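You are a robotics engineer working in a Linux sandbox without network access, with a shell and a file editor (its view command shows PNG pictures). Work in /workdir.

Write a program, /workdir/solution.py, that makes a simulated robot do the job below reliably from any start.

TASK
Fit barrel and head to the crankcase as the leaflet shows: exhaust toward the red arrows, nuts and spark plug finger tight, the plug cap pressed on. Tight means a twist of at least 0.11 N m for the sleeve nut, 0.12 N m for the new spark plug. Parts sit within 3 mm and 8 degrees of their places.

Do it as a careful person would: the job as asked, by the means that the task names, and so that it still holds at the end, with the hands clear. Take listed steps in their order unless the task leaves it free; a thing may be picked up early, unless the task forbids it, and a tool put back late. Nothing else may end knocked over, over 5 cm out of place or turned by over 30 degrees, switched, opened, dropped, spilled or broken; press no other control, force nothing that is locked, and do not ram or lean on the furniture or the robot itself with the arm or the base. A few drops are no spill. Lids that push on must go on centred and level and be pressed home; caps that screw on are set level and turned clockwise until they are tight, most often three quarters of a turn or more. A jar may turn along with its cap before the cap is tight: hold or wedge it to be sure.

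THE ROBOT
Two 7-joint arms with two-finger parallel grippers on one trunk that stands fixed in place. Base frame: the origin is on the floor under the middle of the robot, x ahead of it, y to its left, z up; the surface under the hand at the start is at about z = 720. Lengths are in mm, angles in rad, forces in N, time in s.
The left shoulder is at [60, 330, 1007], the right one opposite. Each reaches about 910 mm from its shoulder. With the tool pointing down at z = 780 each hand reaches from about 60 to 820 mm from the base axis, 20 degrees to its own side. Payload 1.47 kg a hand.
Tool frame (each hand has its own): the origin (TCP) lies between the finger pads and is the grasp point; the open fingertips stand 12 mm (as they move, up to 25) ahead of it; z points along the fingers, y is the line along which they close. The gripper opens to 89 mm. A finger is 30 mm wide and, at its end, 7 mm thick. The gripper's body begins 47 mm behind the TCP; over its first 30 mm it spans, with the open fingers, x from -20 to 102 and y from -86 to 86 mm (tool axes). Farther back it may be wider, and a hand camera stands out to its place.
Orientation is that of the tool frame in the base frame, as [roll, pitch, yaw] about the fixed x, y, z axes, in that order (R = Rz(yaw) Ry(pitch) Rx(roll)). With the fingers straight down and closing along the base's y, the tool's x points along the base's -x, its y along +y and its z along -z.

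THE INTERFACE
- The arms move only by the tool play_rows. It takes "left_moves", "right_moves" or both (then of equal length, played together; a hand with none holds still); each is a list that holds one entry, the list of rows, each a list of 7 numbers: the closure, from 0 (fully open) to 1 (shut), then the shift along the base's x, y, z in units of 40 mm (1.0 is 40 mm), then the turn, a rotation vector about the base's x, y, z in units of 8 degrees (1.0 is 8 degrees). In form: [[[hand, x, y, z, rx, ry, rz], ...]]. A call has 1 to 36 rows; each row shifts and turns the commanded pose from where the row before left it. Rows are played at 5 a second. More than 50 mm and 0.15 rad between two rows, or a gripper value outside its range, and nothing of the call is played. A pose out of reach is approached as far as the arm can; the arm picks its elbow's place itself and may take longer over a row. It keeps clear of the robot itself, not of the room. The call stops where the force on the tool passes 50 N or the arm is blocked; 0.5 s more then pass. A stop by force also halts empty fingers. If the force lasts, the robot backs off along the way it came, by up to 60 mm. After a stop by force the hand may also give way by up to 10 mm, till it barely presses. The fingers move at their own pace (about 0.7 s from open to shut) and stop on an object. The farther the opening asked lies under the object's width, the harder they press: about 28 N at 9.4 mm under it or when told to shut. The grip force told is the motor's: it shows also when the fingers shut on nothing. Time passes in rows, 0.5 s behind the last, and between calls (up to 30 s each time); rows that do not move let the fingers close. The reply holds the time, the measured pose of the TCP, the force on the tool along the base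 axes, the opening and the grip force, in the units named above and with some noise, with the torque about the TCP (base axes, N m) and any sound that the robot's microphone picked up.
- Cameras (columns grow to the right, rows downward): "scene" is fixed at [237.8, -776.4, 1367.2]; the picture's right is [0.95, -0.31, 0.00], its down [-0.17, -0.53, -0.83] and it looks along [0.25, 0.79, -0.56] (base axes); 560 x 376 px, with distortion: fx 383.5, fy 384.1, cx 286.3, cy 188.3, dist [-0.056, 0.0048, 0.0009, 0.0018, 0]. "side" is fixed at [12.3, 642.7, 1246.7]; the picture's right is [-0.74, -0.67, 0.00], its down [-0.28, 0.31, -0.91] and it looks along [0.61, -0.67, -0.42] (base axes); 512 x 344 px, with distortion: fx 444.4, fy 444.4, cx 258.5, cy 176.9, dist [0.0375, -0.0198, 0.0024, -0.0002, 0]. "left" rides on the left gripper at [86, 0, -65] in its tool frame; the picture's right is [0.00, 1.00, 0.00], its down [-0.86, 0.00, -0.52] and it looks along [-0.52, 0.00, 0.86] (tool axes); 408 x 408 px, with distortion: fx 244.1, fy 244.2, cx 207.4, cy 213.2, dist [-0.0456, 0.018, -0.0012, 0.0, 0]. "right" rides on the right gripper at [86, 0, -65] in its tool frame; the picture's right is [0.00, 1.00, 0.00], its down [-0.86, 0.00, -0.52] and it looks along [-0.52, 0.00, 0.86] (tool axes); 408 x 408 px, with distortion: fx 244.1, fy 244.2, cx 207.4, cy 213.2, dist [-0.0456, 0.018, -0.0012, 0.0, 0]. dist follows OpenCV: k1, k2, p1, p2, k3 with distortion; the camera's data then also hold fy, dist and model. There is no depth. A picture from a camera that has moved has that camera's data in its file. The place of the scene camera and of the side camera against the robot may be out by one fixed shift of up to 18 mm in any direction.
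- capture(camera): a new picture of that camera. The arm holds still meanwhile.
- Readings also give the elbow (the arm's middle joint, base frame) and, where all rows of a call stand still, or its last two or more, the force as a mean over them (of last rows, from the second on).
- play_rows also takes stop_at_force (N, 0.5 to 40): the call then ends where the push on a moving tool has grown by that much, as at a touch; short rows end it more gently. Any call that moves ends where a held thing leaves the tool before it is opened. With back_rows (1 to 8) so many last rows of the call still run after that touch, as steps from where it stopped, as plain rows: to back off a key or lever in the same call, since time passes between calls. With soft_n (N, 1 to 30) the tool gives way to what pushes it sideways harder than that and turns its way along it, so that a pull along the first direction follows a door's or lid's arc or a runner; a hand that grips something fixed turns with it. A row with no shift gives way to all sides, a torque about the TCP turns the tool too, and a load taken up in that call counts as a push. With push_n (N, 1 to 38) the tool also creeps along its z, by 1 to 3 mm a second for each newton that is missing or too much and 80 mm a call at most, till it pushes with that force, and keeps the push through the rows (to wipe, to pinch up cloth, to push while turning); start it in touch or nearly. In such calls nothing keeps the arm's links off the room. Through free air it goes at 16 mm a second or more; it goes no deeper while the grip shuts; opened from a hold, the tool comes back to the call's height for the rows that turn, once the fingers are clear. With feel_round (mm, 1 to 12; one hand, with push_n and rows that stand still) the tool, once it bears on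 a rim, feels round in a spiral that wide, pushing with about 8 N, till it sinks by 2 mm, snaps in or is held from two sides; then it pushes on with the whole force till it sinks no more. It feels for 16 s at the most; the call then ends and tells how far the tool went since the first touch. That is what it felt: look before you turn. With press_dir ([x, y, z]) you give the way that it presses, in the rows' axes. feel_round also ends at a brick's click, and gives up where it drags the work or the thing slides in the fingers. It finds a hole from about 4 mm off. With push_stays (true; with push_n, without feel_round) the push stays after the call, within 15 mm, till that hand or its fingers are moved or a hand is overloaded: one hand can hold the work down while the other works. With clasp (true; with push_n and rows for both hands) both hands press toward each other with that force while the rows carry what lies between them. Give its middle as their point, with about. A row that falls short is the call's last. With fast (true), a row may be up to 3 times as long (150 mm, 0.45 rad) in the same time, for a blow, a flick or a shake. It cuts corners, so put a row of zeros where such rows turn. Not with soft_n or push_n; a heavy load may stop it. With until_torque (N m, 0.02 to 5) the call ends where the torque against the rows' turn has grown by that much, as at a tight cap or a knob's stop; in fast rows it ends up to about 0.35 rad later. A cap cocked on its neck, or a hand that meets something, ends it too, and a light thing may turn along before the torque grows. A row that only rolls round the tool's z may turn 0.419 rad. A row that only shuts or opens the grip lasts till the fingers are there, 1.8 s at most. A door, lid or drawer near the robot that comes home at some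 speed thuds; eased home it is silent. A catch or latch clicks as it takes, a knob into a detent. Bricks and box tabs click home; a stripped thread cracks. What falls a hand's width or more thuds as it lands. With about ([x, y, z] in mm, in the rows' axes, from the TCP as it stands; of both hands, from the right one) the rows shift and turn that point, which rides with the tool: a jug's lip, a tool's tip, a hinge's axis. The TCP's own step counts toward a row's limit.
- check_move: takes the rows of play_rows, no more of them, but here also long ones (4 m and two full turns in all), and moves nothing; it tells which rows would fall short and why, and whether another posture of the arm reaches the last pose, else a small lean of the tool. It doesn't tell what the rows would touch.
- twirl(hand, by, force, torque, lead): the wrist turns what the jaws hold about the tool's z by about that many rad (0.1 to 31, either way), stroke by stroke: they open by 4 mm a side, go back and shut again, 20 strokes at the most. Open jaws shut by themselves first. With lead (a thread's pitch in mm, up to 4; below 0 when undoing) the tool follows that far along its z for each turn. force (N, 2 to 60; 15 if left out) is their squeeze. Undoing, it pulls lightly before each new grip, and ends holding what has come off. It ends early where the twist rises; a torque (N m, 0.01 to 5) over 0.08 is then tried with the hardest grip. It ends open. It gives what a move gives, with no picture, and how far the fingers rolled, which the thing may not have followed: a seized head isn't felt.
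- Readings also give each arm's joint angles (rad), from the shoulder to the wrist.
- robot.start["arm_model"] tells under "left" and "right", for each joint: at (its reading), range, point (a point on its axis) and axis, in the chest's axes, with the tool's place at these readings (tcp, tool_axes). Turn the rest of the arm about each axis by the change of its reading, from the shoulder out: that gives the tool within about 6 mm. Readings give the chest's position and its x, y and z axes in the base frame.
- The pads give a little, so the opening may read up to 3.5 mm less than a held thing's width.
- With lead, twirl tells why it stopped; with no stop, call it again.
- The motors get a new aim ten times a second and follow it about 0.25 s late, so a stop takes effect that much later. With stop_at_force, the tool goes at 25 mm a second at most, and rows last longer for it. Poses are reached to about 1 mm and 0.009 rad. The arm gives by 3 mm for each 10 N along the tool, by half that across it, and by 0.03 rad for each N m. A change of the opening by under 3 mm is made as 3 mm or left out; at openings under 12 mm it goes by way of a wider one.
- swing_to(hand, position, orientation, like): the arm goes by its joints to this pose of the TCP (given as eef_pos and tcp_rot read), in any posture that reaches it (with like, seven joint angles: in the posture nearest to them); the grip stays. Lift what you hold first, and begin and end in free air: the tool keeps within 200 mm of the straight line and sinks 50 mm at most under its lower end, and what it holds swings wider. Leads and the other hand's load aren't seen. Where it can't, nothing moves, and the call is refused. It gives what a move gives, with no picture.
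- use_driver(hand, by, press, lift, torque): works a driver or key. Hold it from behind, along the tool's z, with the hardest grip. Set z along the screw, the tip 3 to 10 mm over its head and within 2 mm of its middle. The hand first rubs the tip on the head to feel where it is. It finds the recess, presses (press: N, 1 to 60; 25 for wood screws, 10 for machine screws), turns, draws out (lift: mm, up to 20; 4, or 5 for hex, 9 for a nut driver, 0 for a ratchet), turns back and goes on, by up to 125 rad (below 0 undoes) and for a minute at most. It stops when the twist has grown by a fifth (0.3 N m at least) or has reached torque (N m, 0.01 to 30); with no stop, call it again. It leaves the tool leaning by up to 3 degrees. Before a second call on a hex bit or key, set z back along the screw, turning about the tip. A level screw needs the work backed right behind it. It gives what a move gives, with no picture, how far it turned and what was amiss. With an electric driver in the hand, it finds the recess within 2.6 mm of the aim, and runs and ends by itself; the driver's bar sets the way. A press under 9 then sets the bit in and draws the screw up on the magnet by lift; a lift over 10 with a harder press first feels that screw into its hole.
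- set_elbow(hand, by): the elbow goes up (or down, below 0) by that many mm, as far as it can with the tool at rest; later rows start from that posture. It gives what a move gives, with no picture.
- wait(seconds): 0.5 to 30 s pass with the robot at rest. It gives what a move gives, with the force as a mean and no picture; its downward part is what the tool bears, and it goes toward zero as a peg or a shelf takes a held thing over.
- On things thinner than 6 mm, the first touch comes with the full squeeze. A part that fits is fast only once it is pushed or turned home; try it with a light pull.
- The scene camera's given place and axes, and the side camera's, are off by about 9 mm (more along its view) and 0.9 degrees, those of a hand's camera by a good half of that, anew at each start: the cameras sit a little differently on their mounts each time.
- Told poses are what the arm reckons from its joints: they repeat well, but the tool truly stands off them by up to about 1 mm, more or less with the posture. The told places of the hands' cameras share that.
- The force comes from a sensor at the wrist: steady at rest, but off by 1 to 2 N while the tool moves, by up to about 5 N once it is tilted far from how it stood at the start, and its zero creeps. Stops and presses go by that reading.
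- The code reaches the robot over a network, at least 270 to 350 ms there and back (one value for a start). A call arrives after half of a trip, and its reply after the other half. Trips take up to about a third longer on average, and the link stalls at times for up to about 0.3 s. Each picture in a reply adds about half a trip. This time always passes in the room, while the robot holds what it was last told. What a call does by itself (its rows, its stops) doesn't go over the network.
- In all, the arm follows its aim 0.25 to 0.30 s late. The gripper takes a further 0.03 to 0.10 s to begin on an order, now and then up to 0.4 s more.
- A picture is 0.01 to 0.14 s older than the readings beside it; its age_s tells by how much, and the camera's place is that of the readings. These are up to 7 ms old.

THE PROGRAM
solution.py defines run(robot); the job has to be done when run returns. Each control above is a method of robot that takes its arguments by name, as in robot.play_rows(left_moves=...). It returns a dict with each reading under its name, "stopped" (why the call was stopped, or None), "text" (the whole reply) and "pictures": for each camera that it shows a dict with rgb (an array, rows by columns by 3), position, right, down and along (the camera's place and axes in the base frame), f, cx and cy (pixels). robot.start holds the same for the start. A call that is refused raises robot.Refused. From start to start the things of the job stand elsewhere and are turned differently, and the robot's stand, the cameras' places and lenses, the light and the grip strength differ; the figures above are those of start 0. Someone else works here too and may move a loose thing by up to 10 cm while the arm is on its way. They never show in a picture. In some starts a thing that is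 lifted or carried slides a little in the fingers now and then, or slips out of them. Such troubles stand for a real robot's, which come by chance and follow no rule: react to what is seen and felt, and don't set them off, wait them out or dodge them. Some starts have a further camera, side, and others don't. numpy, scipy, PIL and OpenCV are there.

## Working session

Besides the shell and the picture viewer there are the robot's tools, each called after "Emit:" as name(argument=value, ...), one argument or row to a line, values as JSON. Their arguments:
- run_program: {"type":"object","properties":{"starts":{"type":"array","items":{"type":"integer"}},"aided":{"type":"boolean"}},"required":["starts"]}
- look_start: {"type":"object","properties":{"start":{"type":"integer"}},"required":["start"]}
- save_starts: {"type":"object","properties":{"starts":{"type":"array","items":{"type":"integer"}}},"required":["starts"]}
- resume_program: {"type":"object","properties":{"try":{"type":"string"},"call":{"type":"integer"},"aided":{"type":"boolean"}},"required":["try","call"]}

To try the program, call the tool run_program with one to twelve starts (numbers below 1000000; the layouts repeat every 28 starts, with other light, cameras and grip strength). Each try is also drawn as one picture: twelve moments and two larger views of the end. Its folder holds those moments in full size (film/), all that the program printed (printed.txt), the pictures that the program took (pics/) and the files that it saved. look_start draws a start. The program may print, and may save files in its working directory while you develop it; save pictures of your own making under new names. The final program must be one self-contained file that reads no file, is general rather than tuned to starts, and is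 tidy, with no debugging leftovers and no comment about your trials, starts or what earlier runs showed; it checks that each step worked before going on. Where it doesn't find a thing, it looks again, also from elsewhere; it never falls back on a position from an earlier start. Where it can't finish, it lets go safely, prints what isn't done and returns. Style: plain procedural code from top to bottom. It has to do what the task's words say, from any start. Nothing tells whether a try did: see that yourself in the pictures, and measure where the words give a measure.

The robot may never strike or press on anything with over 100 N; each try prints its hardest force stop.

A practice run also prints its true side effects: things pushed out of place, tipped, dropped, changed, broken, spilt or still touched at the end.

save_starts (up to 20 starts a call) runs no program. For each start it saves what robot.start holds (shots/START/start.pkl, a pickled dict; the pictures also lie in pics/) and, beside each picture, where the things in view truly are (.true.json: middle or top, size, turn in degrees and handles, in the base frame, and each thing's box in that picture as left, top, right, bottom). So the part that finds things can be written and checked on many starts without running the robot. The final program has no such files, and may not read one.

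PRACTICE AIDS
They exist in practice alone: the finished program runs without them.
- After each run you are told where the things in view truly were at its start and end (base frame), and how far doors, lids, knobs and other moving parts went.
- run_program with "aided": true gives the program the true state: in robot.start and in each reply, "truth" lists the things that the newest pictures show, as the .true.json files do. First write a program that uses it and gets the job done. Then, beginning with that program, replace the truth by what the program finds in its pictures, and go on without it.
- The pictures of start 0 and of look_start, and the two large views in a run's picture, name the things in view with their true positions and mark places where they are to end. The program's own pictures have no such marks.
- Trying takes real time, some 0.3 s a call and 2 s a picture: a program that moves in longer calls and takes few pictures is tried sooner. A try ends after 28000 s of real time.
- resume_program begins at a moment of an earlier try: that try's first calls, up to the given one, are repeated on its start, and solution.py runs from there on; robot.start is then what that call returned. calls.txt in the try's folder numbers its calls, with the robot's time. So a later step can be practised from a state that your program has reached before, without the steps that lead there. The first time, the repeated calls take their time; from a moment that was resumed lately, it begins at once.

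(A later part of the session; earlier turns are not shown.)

Emit:
run_program(
  starts=[280,282,284,285,286,288,294,296,297,298,301,306],
  aided=true,
)

```text
start 280: the program ran to its end; ended at 908 s after 523 calls; force stops 0; side effects: none; picture: runs/037_start280/film.png
truly, at the start (base frame, mm): base gasket middle [613.0, 160.0, 745.0], turned -90.0 degrees; cylinder barrel middle [404.0, 154.0, 773.0], turned -66.0 degrees; head gasket middle [613.0, 275.0, 745.0], turned -90.0 degrees; finned head middle [493.0, 290.0, 751.0], turned -90.0 degrees; washer middle [613.0, -185.0, 743.0], turned -90.0 degrees; washer middle [613.0, -235.0, 743.0], turned -90.0 degrees; washer middle [613.0, -285.0, 743.0], turned -90.0 degrees; washer middle [613.0, -335.0, 743.0], turned -90.0 degrees; sleeve nut middle [389.0, -192.0, 739.0], turned -153.0 degrees; sleeve nut middle [516.0, -165.0, 739.0], turned -55.0 degrees; sleeve nut middle [528.0, -404.0, 739.0], turned 65.0 degrees; sleeve nut middle [641.0, -124.0, 739.0], turned -85.0 degrees; new spark plug middle [646.0, 70.0, 742.0], turned 164.0 degrees; plug cap middle [419.0, 38.0, 742.0], turned -164.0 degrees; crankcase middle [543.0, -25.0, 835.0], turned -90.0 degrees; engine board middle [513.0, -25.0, 734.0], turned -90.0 degrees
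truly, at the end (base frame, mm): base gasket middle [543.0, -26.0, 829.0], turned -90.0 degrees; cylinder barrel middle [530.0, -25.0, 860.0], turned -90.0 degrees; head gasket middle [542.0, -26.0, 902.0], turned -90.0 degrees; finned head middle [543.0, -26.0, 922.0], turned -90.0 degrees; washer middle [570.0, 1.0, 918.0], turned -163.0 degrees; washer middle [994.0, 283.0, 721.0], turned -67.0 degrees; washer middle [627.0, -251.0, 733.0], turned -98.0 degrees; sleeve nut middle [389.0, -192.0, 739.0], turned -135.0 degrees; sleeve nut middle [516.0, -165.0, 739.0], turned -49.0 degrees; sleeve nut middle [528.0, -404.0, 739.0], turned 52.0 degrees; sleeve nut middle [641.0, -124.0, 739.0], turned -72.0 degrees; new spark plug middle [646.0, 69.0, 742.0], turned 165.0 degrees; plug cap middle [419.0, 40.0, 742.0], turned 107.0 degrees

start 282: the program ran to its end; ended at 840 s after 499 calls; force stops 0; side effects: none; picture: runs/037_start282/film.png
truly, at the start (base frame, mm): base gasket middle [563.0, 210.0, 745.0], turned -90.0 degrees; cylinder barrel middle [426.0, 205.0, 773.0], turned -90.0 degrees; head gasket middle [563.0, 325.0, 745.0], turned -90.0 degrees; finned head middle [396.0, 325.0, 751.0], turned -153.0 degrees; washer middle [563.0, -135.0, 743.0], turned -90.0 degrees; washer middle [563.0, -185.0, 743.0], turned -90.0 degrees; washer middle [563.0, -235.0, 743.0], turned -90.0 degrees; washer middle [563.0, -285.0, 743.0], turned -90.0 degrees; sleeve nut middle [466.0, -130.0, 739.0], turned 145.0 degrees; sleeve nut middle [608.0, -11.0, 739.0], turned 50.0 degrees; sleeve nut middle [421.0, -279.0, 739.0], turned -104.0 degrees; sleeve nut middle [460.0, -329.0, 739.0], turned 137.0 degrees; new spark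 plug middle [390.0, -73.0, 742.0], turned 103.0 degrees; plug cap middle [353.0, -204.0, 742.0], turned -116.0 degrees; crankcase middle [493.0, 25.0, 835.0], turned -90.0 degrees; engine board middle [463.0, 25.0, 734.0], turned -90.0 degrees
truly, at the end (base frame, mm): base gasket middle [493.0, 25.0, 829.0], turned -90.0 degrees; cylinder barrel middle [481.0, 25.0, 860.0], turned -89.0 degrees; head gasket middle [493.0, 25.0, 902.0], turned -89.0 degrees; finned head middle [493.0, 24.0, 922.0], turned -90.0 degrees; washer middle [520.0, 51.0, 918.0], turned -27.0 degrees; washer middle [546.0, -61.0, 743.0], turned -102.0 degrees; washer middle [520.0, -2.0, 918.0], turned 14.0 degrees; sleeve nut middle [466.0, -130.0, 739.0], turned 145.0 degrees; sleeve nut middle [608.0, -11.0, 739.0], turned 41.0 degrees; sleeve nut middle [421.0, -279.0, 739.0], turned -93.0 degrees; sleeve nut middle [460.0, -329.0, 739.0], turned 135.0 degrees; new spark plug middle [390.0, -73.0, 742.0], turned 102.0 degrees; plug cap middle [355.0, -206.0, 742.0], turned -29.0 degrees; clutch cover middle [456.0, -667.0, 740.0], turned -90.0 degrees; spark plug middle [641.0, 551.0, 926.0], turned -90.0 degrees

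start 284: the program ran to its end; ended at 1042 s after 626 calls; force stops 0; side effects: none; picture: runs/037_start284/film.png
truly, at the start (base frame, mm): base gasket middle [763.0, 210.0, 745.0], turned -90.0 degrees; cylinder barrel middle [553.0, 157.0, 773.0], turned 4.0 degrees; head gasket middle [763.0, 325.0, 745.0], turned -90.0 degrees; finned head middle [601.0, 364.0, 751.0], turned -16.0 degrees; washer middle [763.0, -185.0, 743.0], turned -90.0 degrees; washer middle [763.0, -235.0, 743.0], turned -90.0 degrees; washer middle [763.0, -285.0, 743.0], turned -90.0 degrees; sleeve nut middle [575.0, -314.0, 739.0], turned -31.0 degrees; sleeve nut middle [571.0, -140.0, 739.0], turned 20.0 degrees; sleeve nut middle [838.0, -187.0, 734.0], turned 0.0 degrees; sleeve nut middle [667.0, -129.0, 739.0], turned 146.0 degrees; new spark plug middle [558.0, 35.0, 742.0], turned -153.0 degrees; plug cap middle [690.0, -250.0, 742.0], turned 59.0 degrees; clutch cover middle [656.0, -667.0, 740.0], turned -90.0 degrees
truly, at the end (base frame, mm): base gasket middle [693.0, 25.0, 829.0], turned -90.0 degrees; cylinder barrel middle [681.0, 25.0, 860.0], turned -90.0 degrees; head gasket middle [693.0, 26.0, 902.0], turned -90.0 degrees; finned head middle [693.0, 26.0, 922.0], turned -90.0 degrees; washer middle [740.0, -76.0, 733.0], turned -49.0 degrees; sleeve nut middle [575.0, -314.0, 739.0], turned -28.0 degrees; sleeve nut middle [571.0, -140.0, 739.0], turned 11.0 degrees; sleeve nut middle [840.0, -187.0, 734.0], turned 0.0 degrees; sleeve nut middle [667.0, -129.0, 739.0], turned 139.0 degrees; new spark plug middle [558.0, 35.0, 742.0], turned -152.0 degrees; plug cap middle [688.0, -248.0, 742.0], turned 148.0 degrees

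start 285: the program ran to its end; ended at 830 s after 471 calls; force stops 0; side effects: none; picture: runs/037_start285/film.png
truly, at the start (base frame, mm): base gasket middle [613.0, 260.0, 745.0], turned -90.0 degrees; cylinder barrel middle [410.0, 251.0, 773.0], turned -70.0 degrees; head gasket middle [613.0, 375.0, 745.0], turned -90.0 degrees; finned head middle [413.0, 422.0, 751.0], turned 149.0 degrees; washer middle [613.0, -85.0, 743.0], turned -90.0 degrees; washer middle [613.0, -135.0, 743.0], turned -90.0 degrees; washer middle [613.0, -185.0, 743.0], turned -90.0 degrees; washer middle [613.0, -235.0, 743.0], turned -90.0 degrees; sleeve nut middle [465.0, -147.0, 739.0], turned 110.0 degrees; sleeve nut middle [671.0, 50.0, 739.0], turned 16.0 degrees; sleeve nut middle [664.0, -153.0, 739.0], turned -171.0 degrees; sleeve nut middle [429.0, 62.0, 739.0], turned -5.0 degrees; new spark plug middle [575.0, -65.0, 742.0], turned -34.0 degrees; plug cap middle [558.0, -285.0, 742.0], turned -131.0 degrees; crankcase middle [543.0, 75.0, 835.0], turned -90.0 degrees; engine board middle [513.0, 75.0, 734.0], turned -90.0 degrees
truly, at the end (base frame, mm): base gasket middle [543.0, 75.0, 829.0], turned -90.0 degrees; cylinder barrel middle [531.0, 75.0, 860.0], turned -90.0 degrees; head gasket middle [544.0, 75.0, 902.0], turned -180.0 degrees; finned head middle [544.0, 75.0, 922.0], turned -90.0 degrees; washer middle [570.0, 48.0, 918.0], turned -57.0 degrees; washer middle [612.0, -45.0, 733.0], turned -65.0 degrees; washer middle [628.0, -120.0, 733.0], turned -77.0 degrees; washer middle [571.0, 102.0, 918.0], turned -74.0 degrees; sleeve nut middle [465.0, -147.0, 739.0], turned 94.0 degrees; sleeve nut middle [671.0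, 50.0, 739.0], turned 11.0 degrees; sleeve nut middle [664.0, -153.0, 739.0], turned -157.0 degrees; sleeve nut middle [429.0, 62.0, 739.0], turned -9.0 degrees; new spark plug middle [575.0, -65.0, 742.0], turned -34.0 degrees; plug cap middle [556.0, -283.0, 742.0], turned 140.0 degrees; clutch cover middle [506.0, -617.0, 740.0], turned -90.0 degrees

start 286: the program ran to its end; ended at 865 s after 484 calls; force stops 0; side effects: none; picture: runs/037_start286/film.png
truly, at the start (base frame, mm): base gasket middle [563.0, 210.0, 745.0], turned -90.0 degrees; cylinder barrel middle [372.0, 201.0, 773.0], turned 113.0 degrees; head gasket middle [563.0, 325.0, 745.0], turned -90.0 degrees; finned head middle [381.0, 382.0, 751.0], turned 73.0 degrees; washer middle [563.0, -135.0, 743.0], turned -90.0 degrees; washer middle [563.0, -185.0, 743.0], turned -90.0 degrees; washer middle [563.0, -235.0, 743.0], turned -90.0 degrees; washer middle [563.0, -285.0, 743.0], turned -90.0 degrees; sleeve nut middle [432.0, -294.0, 739.0], turned 164.0 degrees; sleeve nut middle [338.0, -203.0, 739.0], turned -154.0 degrees; sleeve nut middle [348.0, -45.0, 739.0], turned 91.0 degrees; sleeve nut middle [368.0, -97.0, 739.0], turned 103.0 degrees; new spark plug middle [453.0, -328.0, 742.0], turned 49.0 degrees; plug cap middle [550.0, -363.0, 742.0], turned -91.0 degrees; crankcase middle [493.0, 25.0, 835.0], turned -90.0 degrees; leaflet middle [726.0, 217.0, 995.0], turned -91.0 degrees
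truly, at the end (base frame, mm): base gasket middle [493.0, 25.0, 829.0], turned -89.0 degrees; cylinder barrel middle [480.0, 25.0, 860.0], turned -89.0 degrees; head gasket middle [493.0, 25.0, 902.0], turned -90.0 degrees; finned head middle [493.0, 24.0, 922.0], turned -90.0 degrees; washer middle [649.0, -82.0, 721.0], turned -118.0 degrees; washer middle [560.0, -67.0, 740.0], turned -104.0 degrees; washer middle [520.0, -2.0, 918.0], turned -109.0 degrees; washer middle [520.0, 52.0, 918.0], turned -16.0 degrees; sleeve nut middle [432.0, -294.0, 739.0], turned 165.0 degrees; sleeve nut middle [338.0, -203.0, 739.0], turned -135.0 degrees; sleeve nut middle [348.0, -45.0, 739.0], turned 73.0 degrees; sleeve nut middle [368.0, -97.0, 739.0], turned 87.0 degrees; new spark plug middle [453.0, -328.0, 742.0], turned 48.0 degrees; plug cap middle [597.0, -314.0, 742.0], turned -35.0 degrees; spark plug middle [641.0, 551.0, 926.0], turned -90.0 degrees

start 288: the program ran to its end; ended at 495 s after 275 calls; force stops 0; side effects: none; picture: runs/037_start288/film.png
truly, at the start (base frame, mm): base gasket middle [563.0, 210.0, 745.0], turned -90.0 degrees; cylinder barrel middle [426.0, 205.0, 773.0], turned -90.0 degrees; head gasket middle [563.0, 325.0, 745.0], turned -90.0 degrees; finned head middle [384.0, 379.0, 751.0], turned 58.0 degrees; washer middle [563.0, -135.0, 743.0], turned -90.0 degrees; washer middle [563.0, -185.0, 743.0], turned -90.0 degrees; washer middle [563.0, -235.0, 743.0], turned -90.0 degrees; washer middle [563.0, -285.0, 743.0], turned -90.0 degrees; sleeve nut middle [363.0, -113.0, 739.0], turned 129.0 degrees; sleeve nut middle [501.0, -242.0, 739.0], turned 16.0 degrees; sleeve nut middle [330.0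, -157.0, 739.0], turned 129.0 degrees; sleeve nut middle [465.0, -241.0, 739.0], turned 54.0 degrees; new spark plug middle [448.0, -351.0, 742.0], turned -140.0 degrees; plug cap middle [496.0, -161.0, 742.0], turned 106.0 degrees; crankcase middle [493.0, 25.0, 835.0], turned -90.0 degrees; leaflet middle [742.0, 215.0, 995.0], turned -90.0 degrees
truly, at the end (base frame, mm): base gasket middle [493.0, 25.0, 829.0], turned -89.0 degrees; cylinder barrel middle [480.0, 25.0, 860.0], turned -89.0 degrees; head gasket middle [563.0, 325.0, 745.0], turned -90.0 degrees; finned head middle [384.0, 379.0, 751.0], turned 58.0 degrees; sleeve nut middle [363.0, -113.0, 739.0], turned 127.0 degrees; sleeve nut middle [501.0, -242.0, 739.0], turned 12.0 degrees; sleeve nut middle [330.0, -157.0, 739.0], turned 127.0 degrees; sleeve nut middle [465.0, -241.0, 739.0], turned 49.0 degrees; new spark plug middle [448.0, -351.0, 742.0], turned -139.0 degrees; plug cap middle [498.0, -160.0, 742.0], turned 20.0 degrees; clutch cover middle [456.0, -667.0, 740.0], turned -90.0 degrees; spark plug middle [641.0, 551.0, 926.0], turned -90.0 degrees
273: Stopped: dev stop. Not done: barrel, head gasket, head, washer, washer, washer, washer, nut, nut, nut, nut, plug, cap.

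start 294: the program ran to its end; ended at 908 s after 539 calls; force stops 0; side effects: none; picture: runs/037_start294/film.png
truly, at the start (base frame, mm): base gasket middle [613.0, 260.0, 745.0], turned -90.0 degrees; cylinder barrel middle [408.0, 265.0, 773.0], turned 74.0 degrees; head gasket middle [613.0, 375.0, 745.0], turned -90.0 degrees; finned head middle [511.0, 422.0, 751.0], turned -176.0 degrees; washer middle [613.0, -85.0, 743.0], turned -90.0 degrees; washer middle [613.0, -135.0, 743.0], turned -90.0 degrees; washer middle [613.0, -185.0, 743.0], turned -90.0 degrees; washer middle [613.0, -235.0, 743.0], turned -90.0 degrees; sleeve nut middle [552.0, -196.0, 739.0], turned -79.0 degrees; sleeve nut middle [484.0, -151.0, 739.0], turned 90.0 degrees; sleeve nut middle [696.0, -31.0, 727.0], turned -22.0 degrees; sleeve nut middle [641.0, -278.0, 739.0], turned 64.0 degrees; new spark plug middle [611.0, -326.0, 731.0], turned -91.0 degrees; plug cap middle [565.0, -269.0, 742.0], turned 62.0 degrees; crankcase middle [543.0, 75.0, 835.0], turned -90.0 degrees; engine board middle [513.0, 75.0, 734.0], turned -90.0 degrees
truly, at the end (base frame, mm): base gasket middle [543.0, 75.0, 829.0], turned -90.0 degrees; cylinder barrel middle [530.0, 75.0, 860.0], turned -90.0 degrees; head gasket middle [600.0, 207.0, 740.0], turned 86.0 degrees; finned head middle [543.0, 74.0, 920.0], turned -90.0 degrees; washer middle [570.0, 102.0, 916.0], turned -34.0 degrees; washer middle [613.0, -135.0, 743.0], turned -90.0 degrees; washer middle [663.0, -109.0, 733.0], turned -166.0 degrees; washer middle [570.0, 48.0, 916.0], turned 83.0 degrees; sleeve nut middle [552.0, -196.0, 739.0], turned -66.0 degrees; sleeve nut middle [484.0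, -151.0, 739.0], turned 75.0 degrees; sleeve nut middle [696.0, -31.0, 727.0], turned -22.0 degrees; sleeve nut middle [641.0, -278.0, 739.0], turned 50.0 degrees; new spark plug middle [611.0, -327.0, 731.0], turned -90.0 degrees; plug cap middle [563.0, -267.0, 742.0], turned 131.0 degrees

start 296: the program ran to its end; ended at 835 s after 516 calls; force stops 0; side effects: none; picture: runs/037_start296/film.png
truly, at the start (base frame, mm): base gasket middle [563.0, 210.0, 745.0], turned -90.0 degrees; cylinder barrel middle [426.0, 205.0, 773.0], turned -90.0 degrees; head gasket middle [563.0, 325.0, 745.0], turned -90.0 degrees; finned head middle [423.0, 368.0, 751.0], turned -84.0 degrees; washer middle [563.0, -135.0, 743.0], turned -90.0 degrees; washer middle [563.0, -185.0, 743.0], turned -90.0 degrees; washer middle [563.0, -235.0, 743.0], turned -90.0 degrees; washer middle [563.0, -285.0, 743.0], turned -90.0 degrees; sleeve nut middle [605.0, -111.0, 739.0], turned -89.0 degrees; sleeve nut middle [456.0, -300.0, 739.0], turned 3.0 degrees; sleeve nut middle [497.0, -358.0, 739.0], turned 156.0 degrees; sleeve nut middle [639.0, -230.0, 734.0], turned 0.0 degrees; new spark plug middle [339.0, -51.0, 742.0], turned 88.0 degrees; plug cap middle [392.0, -38.0, 742.0], turned -8.0 degrees; crankcase middle [493.0, 25.0, 835.0], turned -90.0 degrees; engine board middle [463.0, 25.0, 734.0], turned -90.0 degrees
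truly, at the end (base frame, mm): base gasket middle [493.0, 24.0, 829.0], turned -90.0 degrees; cylinder barrel middle [481.0, 24.0, 860.0], turned -90.0 degrees; head gasket middle [493.0, 25.0, 902.0], turned -90.0 degrees; finned head middle [493.0, 25.0, 922.0], turned 90.0 degrees; washer middle [520.0, -3.0, 918.0], turned -89.0 degrees; washer middle [558.0, -104.0, 733.0], turned -83.0 degrees; washer middle [609.0, -215.0, 733.0], turned -84.0 degrees; washer middle [521.0, 51.0, 918.0], turned -76.0 degrees; sleeve nut middle [605.0, -111.0, 739.0], turned -81.0 degrees; sleeve nut middle [456.0, -300.0, 739.0], turned -2.0 degrees; sleeve nut middle [497.0, -358.0, 739.0], turned 160.0 degrees; sleeve nut middle [641.0, -230.0, 734.0], turned 0.0 degrees; new spark plug middle [339.0, -51.0, 742.0], turned 88.0 degrees; plug cap middle [394.0, -36.0, 742.0], turned 39.0 degrees; spark plug middle [641.0, 551.0, 926.0], turned -90.0 degrees

start 297: the program ran to its end; ended at 958 s after 538 calls; force stops 0; side effects: none; picture: runs/037_start297/film.png
truly, at the start (base frame, mm): base gasket middle [713.0, 160.0, 745.0], turned -90.0 degrees; cylinder barrel middle [545.0, 147.0, 773.0], turned -11.0 degrees; head gasket middle [713.0, 275.0, 745.0], turned -90.0 degrees; finned head middle [562.0, 292.0, 751.0], turned 70.0 degrees; washer middle [713.0, -185.0, 743.0], turned -90.0 degrees; washer middle [713.0, -235.0, 743.0], turned -90.0 degrees; washer middle [713.0, -285.0, 743.0], turned -90.0 degrees; washer middle [713.0, -335.0, 743.0], turned -90.0 degrees; sleeve nut middle [515.0, -274.0, 739.0], turned 84.0 degrees; sleeve nut middle [632.0, -137.0, 739.0], turned -83.0 degrees; sleeve nut middle [588.0,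 -378.0, 739.0], turned 95.0 degrees; sleeve nut middle [683.0, -373.0, 739.0], turned 110.0 degrees; new spark plug middle [720.0, -378.0, 742.0], turned 102.0 degrees; plug cap middle [626.0, -402.0, 742.0], turned 34.0 degrees
truly, at the end (base frame, mm): base gasket middle [643.0, -25.0, 829.0], turned 1.0 degrees; cylinder barrel middle [631.0, -25.0, 860.0], turned -90.0 degrees; head gasket middle [643.0, -26.0, 902.0], turned -90.0 degrees; finned head middle [643.0, -25.0, 922.0], turned 89.0 degrees; washer middle [713.0, -169.0, 733.0], turned 90.0 degrees; washer middle [713.0, -235.0, 743.0], turned -90.0 degrees; washer middle [670.0, 2.0, 918.0], turned -121.0 degrees; washer middle [677.0, -129.0, 733.0], turned -75.0 degrees; sleeve nut middle [515.0, -274.0, 739.0], turned 72.0 degrees; sleeve nut middle [632.0, -137.0, 739.0], turned -72.0 degrees; sleeve nut middle [588.0, -378.0, 739.0], turned 83.0 degrees; sleeve nut middle [683.0, -373.0, 739.0], turned 99.0 degrees; new spark plug middle [720.0, -378.0, 742.0], turned 101.0 degrees; plug cap middle [625.0, -400.0, 742.0], turned 122.0 degrees

start 298: the program ran to its end; ended at 828 s after 486 calls; force stops 0; side effects: none; picture: runs/037_start298/film.png
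truly, at the start (base frame, mm): base gasket middle [663.0, 160.0, 745.0], turned -90.0 degrees; cylinder barrel middle [483.0, 156.0, 773.0], turned -16.0 degrees; head gasket middle [663.0, 275.0, 745.0], turned -90.0 degrees; finned head middle [543.0, 290.0, 751.0], turned -90.0 degrees; washer middle [663.0, -185.0, 743.0], turned -90.0 degrees; washer middle [663.0, -235.0, 743.0], turned -90.0 degrees; washer middle [663.0, -285.0, 743.0], turned -90.0 degrees; washer middle [663.0, -335.0, 743.0], turned -90.0 degrees; sleeve nut middle [451.0, -297.0, 739.0], turned -13.0 degrees; sleeve nut middle [648.0, 93.0, 739.0], turned -20.0 degrees; sleeve nut middle [547.0, -401.0, 739.0], turned -49.0 degrees; sleeve nut middle [717.0, -253.0, 739.0], turned 26.0 degrees; new spark plug middle [498.0, -239.0, 742.0], turned -107.0 degrees; plug cap middle [538.0, -158.0, 742.0], turned 137.0 degrees; crankcase middle [593.0, -25.0, 835.0], turned -90.0 degrees; engine board middle [563.0, -25.0, 734.0], turned -90.0 degrees
truly, at the end (base frame, mm): base gasket middle [593.0, -25.0, 829.0], turned -90.0 degrees; cylinder barrel middle [580.0, -25.0, 860.0], turned -90.0 degrees; head gasket middle [645.0, 60.0, 745.0], turned -98.0 degrees; finned head middle [593.0, -24.0, 920.0], turned 90.0 degrees; washer middle [620.0, -52.0, 916.0], turned -79.0 degrees; washer middle [673.0, -207.0, 733.0], turned 105.0 degrees; washer middle [668.0, -253.0, 733.0], turned -95.0 degrees; washer middle [620.0, 2.0, 916.0], turned 80.0 degrees; sleeve nut middle [451.0, -297.0, 739.0], turned -15.0 degrees; sleeve nut middle [648.0, 93.0, 739.0], turned 174.0 degrees; sleeve nut middle [547.0, -401.0, 739.0], turned -43.0 degrees; sleeve nut middle [717.0, -253.0,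 739.0], turned 19.0 degrees; new spark plug middle [498.0, -238.0, 742.0], turned -106.0 degrees; plug cap middle [540.0, -156.0, 742.0], turned 49.0 degrees

start 301: the program ran to its end; ended at 1282 s after 748 calls; force stops 1, the hardest at 50 N; side effects: none; picture: runs/037_start301/film.png
truly, at the start (base frame, mm): base gasket middle [563.0, 210.0, 745.0], turned -90.0 degrees; cylinder barrel middle [426.0, 205.0, 773.0], turned -90.0 degrees; head gasket middle [563.0, 325.0, 745.0], turned -90.0 degrees; finned head middle [383.0, 395.0, 751.0], turned 1.0 degrees; washer middle [563.0, -135.0, 743.0], turned -90.0 degrees; washer middle [563.0, -185.0, 743.0], turned -90.0 degrees; washer middle [563.0, -235.0, 743.0], turned -90.0 degrees; washer middle [563.0, -285.0, 743.0], turned -90.0 degrees; sleeve nut middle [591.0, -351.0, 739.0], turned 110.0 degrees; sleeve nut middle [363.0, -307.0, 739.0], turned 133.0 degrees; sleeve nut middle [363.0, -119.0, 739.0], turned 1.0 degrees; sleeve nut middle [635.0, -43.0, 736.0], turned -2.0 degrees; new spark plug middle [364.0, 107.0, 742.0], turned 171.0 degrees; plug cap middle [334.0, 53.0, 742.0], turned -40.0 degrees; crankcase middle [493.0, 25.0, 835.0], turned -90.0 degrees; engine board middle [463.0, 25.0, 734.0], turned -90.0 degrees
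truly, at the end (base frame, mm): base gasket middle [494.0, 25.0, 829.0], turned -90.0 degrees; cylinder barrel middle [481.0, 25.0, 860.0], turned -90.0 degrees; head gasket middle [493.0, 25.0, 902.0], turned -90.0 degrees; finned head middle [493.0, 24.0, 922.0], turned -90.0 degrees; washer middle [521.0, 52.0, 918.0], turned -16.0 degrees; washer middle [559.0, -110.0, 733.0], turned -72.0 degrees; washer middle [521.0, -2.0, 918.0], turned 98.0 degrees; washer middle [584.0, -238.0, 733.0], turned -58.0 degrees; sleeve nut middle [591.0, -351.0, 739.0], turned 102.0 degrees; sleeve nut middle [363.0, -307.0, 739.0], turned 129.0 degrees; sleeve nut middle [363.0, -119.0, 739.0], turned -4.0 degrees; sleeve nut middle [636.0, -43.0, 735.0], turned -2.0 degrees; new spark plug middle [364.0, 107.0, 742.0], turned 172.0 degrees; plug cap middle [336.0, 55.0, 742.0], turned 44.0 degrees; clutch cover middle [456.0, -667.0, 740.0], turned -90.0 degrees; spark plug middle [641.0, 551.0, 926.0], turned -90.0 degrees

start 306: the program ran to its end; ended at 740 s after 446 calls; force stops 0; side effects: none; picture: runs/037_start306/film.png
truly, at the start (base frame, mm): base gasket middle [663.0, 210.0, 745.0], turned -90.0 degrees; cylinder barrel middle [510.0, 200.0, 773.0], turned 44.0 degrees; head gasket middle [663.0, 325.0, 745.0], turned -90.0 degrees; finned head middle [474.0, 370.0, 751.0], turned -169.0 degrees; washer middle [663.0, -135.0, 743.0], turned -90.0 degrees; washer middle [663.0, -185.0, 743.0], turned -90.0 degrees; washer middle [663.0, -235.0, 743.0], turned -90.0 degrees; washer middle [663.0, -285.0, 743.0], turned -90.0 degrees; sleeve nut middle [554.0, -177.0, 739.0], turned 68.0 degrees; sleeve nut middle [703.0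, 77.0, 739.0], turned -98.0 degrees; sleeve nut middle [571.0, -229.0, 739.0], turned -167.0 degrees; sleeve nut middle [491.0, -295.0, 739.0], turned 52.0 degrees; new spark plug middle [491.0, -243.0, 742.0], turned -177.0 degrees; plug cap middle [541.0, -116.0, 742.0], turned -60.0 degrees; crankcase middle [593.0, 25.0, 835.0], turned -90.0 degrees; engine board middle [563.0, 25.0, 734.0], turned -90.0 degrees
truly, at the end (base frame, mm): base gasket middle [593.0, 25.0, 829.0], turned -90.0 degrees; cylinder barrel middle [580.0, 25.0, 860.0], turned -90.0 degrees; head gasket middle [593.0, 25.0, 902.0], turned -90.0 degrees; finned head middle [594.0, 25.0, 922.0], turned 90.0 degrees; washer middle [620.0, -2.0, 918.0], turned -152.0 degrees; washer middle [654.0, -85.0, 733.0], turned -52.0 degrees; washer middle [667.0, -104.0, 733.0], turned -48.0 degrees; washer middle [620.0, 52.0, 918.0], turned 12.0 degrees; sleeve nut middle [554.0, -177.0, 739.0], turned 55.0 degrees; sleeve nut middle [703.0, 77.0, 739.0], turned -84.0 degrees; sleeve nut middle [571.0, -229.0, 739.0], turned -153.0 degrees; sleeve nut middle [491.0, -295.0, 739.0], turned 40.0 degrees; new spark plug middle [491.0, -243.0, 742.0], turned -177.0 degrees; plug cap middle [543.0, -115.0, 742.0], turned 28.0 degrees
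```

```bash
cd /workdir; for s in 280 282 284 285 286 288 294 296 297 298 301 306; do echo "= $s"; grep -E "RES|TROUBLE|CRASH" runs/037_start$s/log.txt | grep -v -E "on purpose|RES ok barrel 0|RES drop washer|RES seen washer|RES ok washer 1" | cut -d' ' -f1,3- | sed -E 's/RES //; s/TROUBLE/!/; s/ tilt / t/; s/base gasket/BG/; s/head gasket/HG/; s/\.[0-9]+//g; s/ (take|run|plan_shifting|examine|put_on)(<.*)?$//; s/drop (BG|HG|head) 0/drop \1/; s/the (left|right) (arm|hand) did not get where it was sent/NOTSENT/' | cut -c1-70 | tr '\n' ';' | cut -c1-1150; echo; done
```

```text
= 280
53 drop BG [58 122 875];84 seen BG [56 120 746] t2 TRUE [57 121 745] 3;119 ok BG 1;177 drop HG [73 264 851];198 seen HG [73 263 744] t14 TRUE [73 262 742] 14;238 ok HG 1;252 drop head [16 157 900];272 seen head [8 159 740] t10 TRUE [4 158 758] 9;307 ok head 1;458 ! the fingers did not get hold of the washer;521 ok washer 2;

= 282
55 drop BG [69 184 839];75 seen BG [69 185 745] t0 TRUE [70 185 745] 0;113 ok BG 1;187 drop HG [74 245 859];211 seen HG [74 246 746] t0 TRUE [74 246 745] 0;250 ok HG 1;263 drop head [-30 221 880];291 seen head [-29 221 732] t0 TRUE [-28 221 751] 0;293 ! the head is not where it was;308 seen head [-72 257 732] t0 TRUE [-71 258 751] 0;346 ok head 2;

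= 284
58 drop BG [61 139 867];81 seen BG [61 138 740] t12 TRUE [61 138 741] 12;124 ok BG 1;138 ! the barrel cannot be fitted in this grip;140 ! the barrel cannot be fitted in this grip;181 seen barrel [-149 160 815] t0 TRUE [-160 167 773] 0;228 ok barrel 2;240 ! NOTSENT (stopped in row 1 (left hand): the held thing left the t;268 seen HG [72 299 749] t1 TRUE [71 299 745] 0;270 ! the HG is not where it was;286 seen HG [69 300 736] t10 TRUE [71 299 745] 0;288 ! the HG is not where it was;306 seen HG [71 299 748] t1 TRUE [71 299 745] 0;345 ok HG 3;349 ! the head is not where it was;365 seen head [-134 284 732] t0 TRUE [-134 284 751] 0;383 drop head [-9 111 918];413 seen head [-22 108 740] t8 TRUE [-22 111 758] 8;435 seen head [-115 207 732] t0 TRUE [-115 207 751] 0;470 ok head 2;

= 285
53 drop BG [59 128 873];77 seen BG [59 126 745] t2 TRUE [58 125 744] 3;114 ok BG 1;129 ! NOTSENT (stopped (left hand): the held thing left the tool; the ;146 seen barrel [-78 142 815] t0 TRUE [-92 139 773] 0;194 ok barrel 1;207 drop HG [69 233 855];230 seen HG [69 235 741] t7 TRUE [68 233 741] 11;268 ok HG 1;278 drop head [-6 179 910];307 seen head [-6 179 738] t7 TRUE [-9 179 758] 7;344 ok head 1;

= 286
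51 drop BG [56 116 878];75 seen BG [55 117 745] t3 TRUE [56 117 744] 3;109 ok BG 1;172 drop HG [68 298 839];198 seen HG [69 299 746] t7 TRUE [68 299 745] 0;204 ! the HG is not where it was;222 seen HG [68 298 742] t4 TRUE [68 299 745] 0;263 ok HG 2;274 drop head [-81 331 850];295 seen head [-79 332 732] t0 TRUE [-79 332 751] 0;339 ok head 1;

= 288
71 drop BG [61 111 908];95 seen BG [61 111 740] t10 TRUE [61 112 739] 9;133 ok BG 1;143 ! the barrel is not where it was;170 seen barrel [-36 251 815] t0 TRUE [-48 251 773] 0;211 ! the barrel did not slide down;220 ! NOTSENT (stopped (left hand): the held thing left the tool; the ;247 ! no barrel was found;273 ! no barrel was found;273 failed barrel;273 ! dev stop;

= 294
57 drop BG [71 184 840];78 seen BG [70 184 745] t0 TRUE [70 183 745] 0;115 ok BG 1;184 drop HG [55 134 888];205 seen HG [55 133 741] t9 TRUE [55 132 740] 9;217 ! the fingers did not get hold of the HG;234 seen HG [55 132 741] t9 TRUE [55 132 740] 9;247 ! the fingers did not get hold of the HG;264 seen HG [56 132 742] t10 TRUE [55 132 740] 9;274 ! the fingers did not get hold of the HG;290 seen HG [56 131 740] t11 TRUE [55 132 740] 9;302 ! the fingers did not get hold of the HG;302 failed HG;314 drop head [3 266 862];334 seen head [-0 267 739] t8 TRUE [-3 267 758] 8;385 ok head 1;

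= 296
38 ! swing_to was refused: it found no way there; nothing moved travel;55 drop BG [46 87 897];76 seen BG [54 91 740] t8 TRUE [55 91 741] 10;103 ! NOTSENT (None);124 ok BG 2;173 ! the barrel did not slide down;217 ok barrel 1;229 drop HG [73 245 857];253 seen HG [74 245 746] t4 TRUE [74 245 745] 0;258 ! the HG is not where it was;274 seen HG [73 246 743] t3 TRUE [74 245 745] 0;317 ok HG 2;329 drop head [-10 257 874];350 seen head [-8 257 732] t0 TRUE [-7 257 751] 0;385 ok head 1;

= 297
46 drop BG [55 108 874];74 seen BG [54 108 741] t9 TRUE [53 109 740] 8;109 ok BG 1;168 drop HG [67 194 879];190 seen HG [68 191 743] t3 TRUE [69 192 745] 0;192 ! the HG is not where it was;209 seen HG [69 192 743] t2 TRUE [69 192 745] 0;246 ok HG 2;262 drop head [-9 219 880];283 seen head [-8 218 739] t8 TRUE [-10 219 757] 8;315 ok head 1;437 ! the fingers did not get hold of the washer;462 ! the fingers did not get hold of the washer;509 ! the fingers did not get hold of the washer;536 ! the fingers did not get hold of the washer;536 failed washer;

= 298
66 drop BG [68 184 839];86 seen BG [68 183 745] t0 TRUE [68 183 745] 0;120 ok BG 1;185 drop HG [42 89 917];209 seen HG [51 84 744] t2 TRUE [51 84 745] 4;209 ! no way to take the HG;225 seen HG [51 84 746] t4 TRUE [51 84 745] 4;225 ! no way to take the HG;245 seen HG [52 86 745] t3 TRUE [51 84 745] 4;245 ! no way to take the HG;265 seen HG [52 85 748] t1 TRUE [51 84 745] 4;265 ! no way to take the HG;265 failed HG;277 drop head [2 225 875];298 seen head [2 223 739] t9 TRUE [-0 223 758] 9;341 ok head 1;

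= 301
58 drop BG [55 119 875];96 seen BG [55 119 745] t2 TRUE [55 119 744] 2;135 ok BG 1;204 drop HG [69 186 879];225 seen HG [66 186 741] t5 TRUE [68 186 745] 0;231 ! the HG is not where it was;247 seen HG [70 186 748] t1 TRUE [68 186 745] 0;288 ok HG 2;300 drop head [14 144 920];321 seen head [-4 148 738] t7 TRUE [-5 149 758] 8;350 ! the head did not slide down;376 seen head [-114 299 732] t0 TRUE [-114 298 751] 0;416 ok head 2;573 ! the fingers did not get hold of the washer;627 ! the fingers did not get hold of the washer;684 ! the fingers did not get hold of the washer;746 ok washer 4;

= 306
49 drop BG [60 131 871];74 seen BG [59 130 740] t9 TRUE [60 131 740] 9;111 ok BG 1;177 drop HG [71 253 856];197 seen HG [69 252 742] t12 TRUE [70 253 741] 12;233 ok HG 1;243 drop head [-25 236 888];263 seen head [-24 236 732] t0 TRUE [-24 237 751] 0;265 ! the head is not where it was;281 seen head [-60 313 734] t0 TRUE [-60 314 751] 0;315 ok head 2;
```

```bash
cd /workdir; ls; wc -l src/*.py; ls dev; ls -d tries/* 2>/dev/null | tail -20
```

```text
dev
pics
runs
shots
solution.py
src
start0
truth.txt
  461 src/a_base.py
  295 src/b_vision.py
  320 src/c_plan.py
  347 src/d_find.py
  310 src/e_hand.py
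  172 src/y_main.py
 1905 total
__pycache__
base.py
build.py
data.py
dv.py
ends.py
ex.py
geo.py
kin.py
lay.py
leaf.pkl
lg.sh
lib.py
m1.py
m10.py
m2.py
m3.py
m4.py
m5.py
m6.py
m7.py
m8.py
m9.py
m_late.py
mock.py
mount0.pkl
off.py
off0_left.npy
off0_right.npy
show.py
smoke.py
strokes.py
sub.py
t1.py
t_ik.py
t_plan.py
t_rod.py
t_rough.py
t_way.py
t_way2.py
tq.py
tries.py
tw_drop.py
tw_press.py
tw_rec.py
wrap.py
x1.py
x_flat.py
x_survey.py
```

```bash
cd /workdir; cat src/y_main.py
```

```text
# ------------------------------------------------------------------ the job

def begin(robot):
    W.clear()
    W.update(robot=robot, now=robot.start, dice=np.random.default_rng(0), shuffle=0., busy=None, held=None, placed=None,
             loose=[], unseen=[], leaflet=None, built={}, mount={}, wood={}, asked=dict.fromkeys(HANDS, OPEN), heard='',
             wanted=['base gasket', 'barrel', 'head gasket', 'head'] + ['washer'] * 4 + ['nut'] * 4 + ['plug', 'cap'])
    learn_arms(robot.start)
    W['home'] = {hand: inverse(hand, shoulder(hand)[None] * [1, 1.7, 1] + [190, 0, 90],
                               tool(40 * np.sign(shoulder(hand)[1]))[None])[0][0] for hand in HANDS}


def room_taken(name, place, proud):
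    """The blocks round a part on the engine; a round one may stand proud of its final height."""
    if name == 'barrel':
        return [block(place, 45, 45, BARREL_TOP, corner=16), block(place - 57 * W['exhaust'][:, 0], 14, 14, 873, 843)]
    if name == 'head':
        return [block(place, 45, 45, 930.6, corner=10), block(place, 13.7, 13.7, 940.2, corner=13.7)]
    pieces = {'nut': [(8, 952.5)], 'plug': [(12, 957.2), (6, 995.5)], 'cap': [(10, 1016)]}.get(name, [])
    return [block(place, radius, radius, top + proud, corner=radius) for radius, top in pieces]


def washer_seen(view, home):
    """Whether a washer's rim shows round a stud, on the side toward the head's corner."""
    out = turn(UP, heading(home - at(0, 0, 0)) + np.arange(-75, 76, 7.5))[:, :, 0]
    spokes, rims = np.arange(7, 12.6, 0.25)[:, None, None] * out, []
    for middle in grid(home, 2.4, 2.4, 0.4).reshape(-1, 3):
        shade = np.log(seen(view, 'grey', middle + spokes) + 8)
        fall = np.median(shade[:-4] - shade[4:], axis=1)
        rims.append(fall[3:5].max() - np.median(fall))
    return max(rims) > 0.12


def shows_in_place(name, place, proud=3):
    """Looks at a part on the engine, from up to three sides, till it is seen to be home or at most that far above."""
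    kind = KINDS[name]
    home, round_one = place * [1, 1, 0] + kind['home'] * UP, 'radius' in kind
    for yaw in np.add([0, 50, -50], 12 * W['shuffle']):
        if name == 'washer':
            outward = turn(UP, yaw / 2) @ unit(place - at(0, 0, 0))
            if washer_seen(look_at(home + 25 * UP, UP + 0.3 * outward, 130), home):
                return True
            continue
        towards = UP - (1.2 if round_one else 0.9 if name == 'barrel' else 0.4) * turn(UP, yaw) @ W['exhaust'][:, 0]
        view = look_at(home * [1, 1, 0] + max(home[2] + 30 * round_one, STUD_TOP + 8) * UP, towards, 150)
        doubt = (0.3, 0.3, 6, 0, 0, 20 * (name != 'cap')) if round_one else (2, 2, 2, 0, 0, 2)
        p, R, score = max((fit([view], kind['shape'], kind['colour'], home + rise * UP, W['exhaust'] @ turn(UP, spin), doubt)
                           for rise in (0, 7) for spin in (0, 20, 40)[:3 if name in THREADS else 1]),
                          key=lambda each: each[2])
        if score > 0.33 and -6 < p[2] - home[2] < proud + 3 * name.endswith('gasket'):
            if name != 'barrel' or exhaust_seen(view, p, R):
                return True
    return False


def install(name, place):
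    """Fits one part and checks it; what an earlier attempt got done is not done again."""
    kind, step = KINDS[name], len(W['wanted'])
    if step not in W['built']:
        if not W['held']:
            fetch(name, place)
        W['heard'] = ''
        put_on(place)
        if kind['width'] > 25:
            W['engine'] = (load_pose()[0] * [1, 1, 0], W['engine'][1])
        W['built'][step], W['placed'] = room_taken(name, place, 9 if name in THREADS else 2), step
        if name == 'cap':
            press(W['held']['hand'], GRIP_PRESS)
        let_go(kind['entry'] - kind['low'] + 14)
    if name in THREADS:
        screw_in(name, place)
    if name == 'cap' and 'snap' not in W['heard']:
        press_cap(place)
    if not shows_in_place(name, place):
        raise Trouble('the %s does not show in its place' % name)
    W['built'][step] = room_taken(name, place, 0)


def get_clear():
    """Opens a hand that grips something fixed, and lifts it till it and its load are clear of things."""
    hand = W['busy']
    play(hand, [STILL] * 3)
    if W['held'] and (not holding() or len(W['wanted']) in W['built']):
        W['held'] = None
    if not W['held'] and gripping(hand):
        jaws(hand, min(opening(hand) + 9, OPEN))
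    for _ in range(6):
        if W['held'] and np.linalg.norm((load_pose()[0] - at(0, 0, 0))[:2]) < 50:
            rise = KINDS[W['held']['kind']]['entry'] + 14 - load_pose()[0][2]
            if rise > 2:
                shift(hand, rise * UP, step=5, stop_at_force=12)


def recover(name, place):
    """After a trouble: frees the hand, lays down what it can take again, and looks at the loose parts anew.

    A part that left the fingers over its place counts as being on there, unless it is found lying about."""
    step = len(W['wanted'])
    if W['held'] and not holding() and np.linalg.norm((load_pose()[0] - place)[:2]) < 10:
        W['placed'] = step
    if W['placed'] == step:
        W['built'][step] = room_taken(name, place, 9)
    get_clear()
    if W['held'] and name not in HOLDERS and ('radius' in KINDS[name] or W['shuffle'] % 2 == 0):
        lay_down(place)
    if not W['held']:
        survey()
        if name.endswith('gasket') and not loose(name):
            W['loose'] += cocked_gasket(name)
        if step in W['built'] and len(loose(name)) >= W['wanted'].count(name):
            if 'radius' not in KINDS[name] or not shows_in_place(name, place, 14):
                del W['built'][step]


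def look_round():
    for attempt in range(3):
        try:
            W['shuffle'] = float(attempt)
            if 'exhaust' not in W:
                find_engine()
            return survey()
        except Trouble as trouble:
            print(trouble)
    raise Trouble('the work was not found')


def do_job():
    while W['wanted']:
        name = W['wanted'][0]
        place = at(*STUDS[4 - W['wanted'].count(name)]) if name in ('washer', 'nut') else at(0, 0, 0)
        for attempt in range(10):
            try:
                W['shuffle'] = float(attempt)
                if attempt:
                    recover(name, place)
                install(name, place)
                break
            except Trouble as trouble:
                print(trouble)
        else:
            raise Trouble('the %s could not be fitted' % name)
        W['wanted'].pop(0)
        checkpoint(name)


def finish():
    """Lays down what is still held, and takes both arms out of the way."""
    try:
        if W['held']:
            get_clear()
        if W['held']:
            lay_down(at(0, 0, 0))
    except Trouble as trouble:
        print(trouble)
    for hand in sorted(HANDS, key=lambda hand: hand != W['busy']):
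        try:
            park(hand)
        except Trouble as trouble:
            print(trouble)


def run(robot):
    begin(robot)
    try:
        look_round()
        checkpoint('survey')
        do_job()
    except Trouble as trouble:
        print('Stopped: %s. Not done: %s.' % (trouble, ', '.join(W['wanted'])))
    finish()
```

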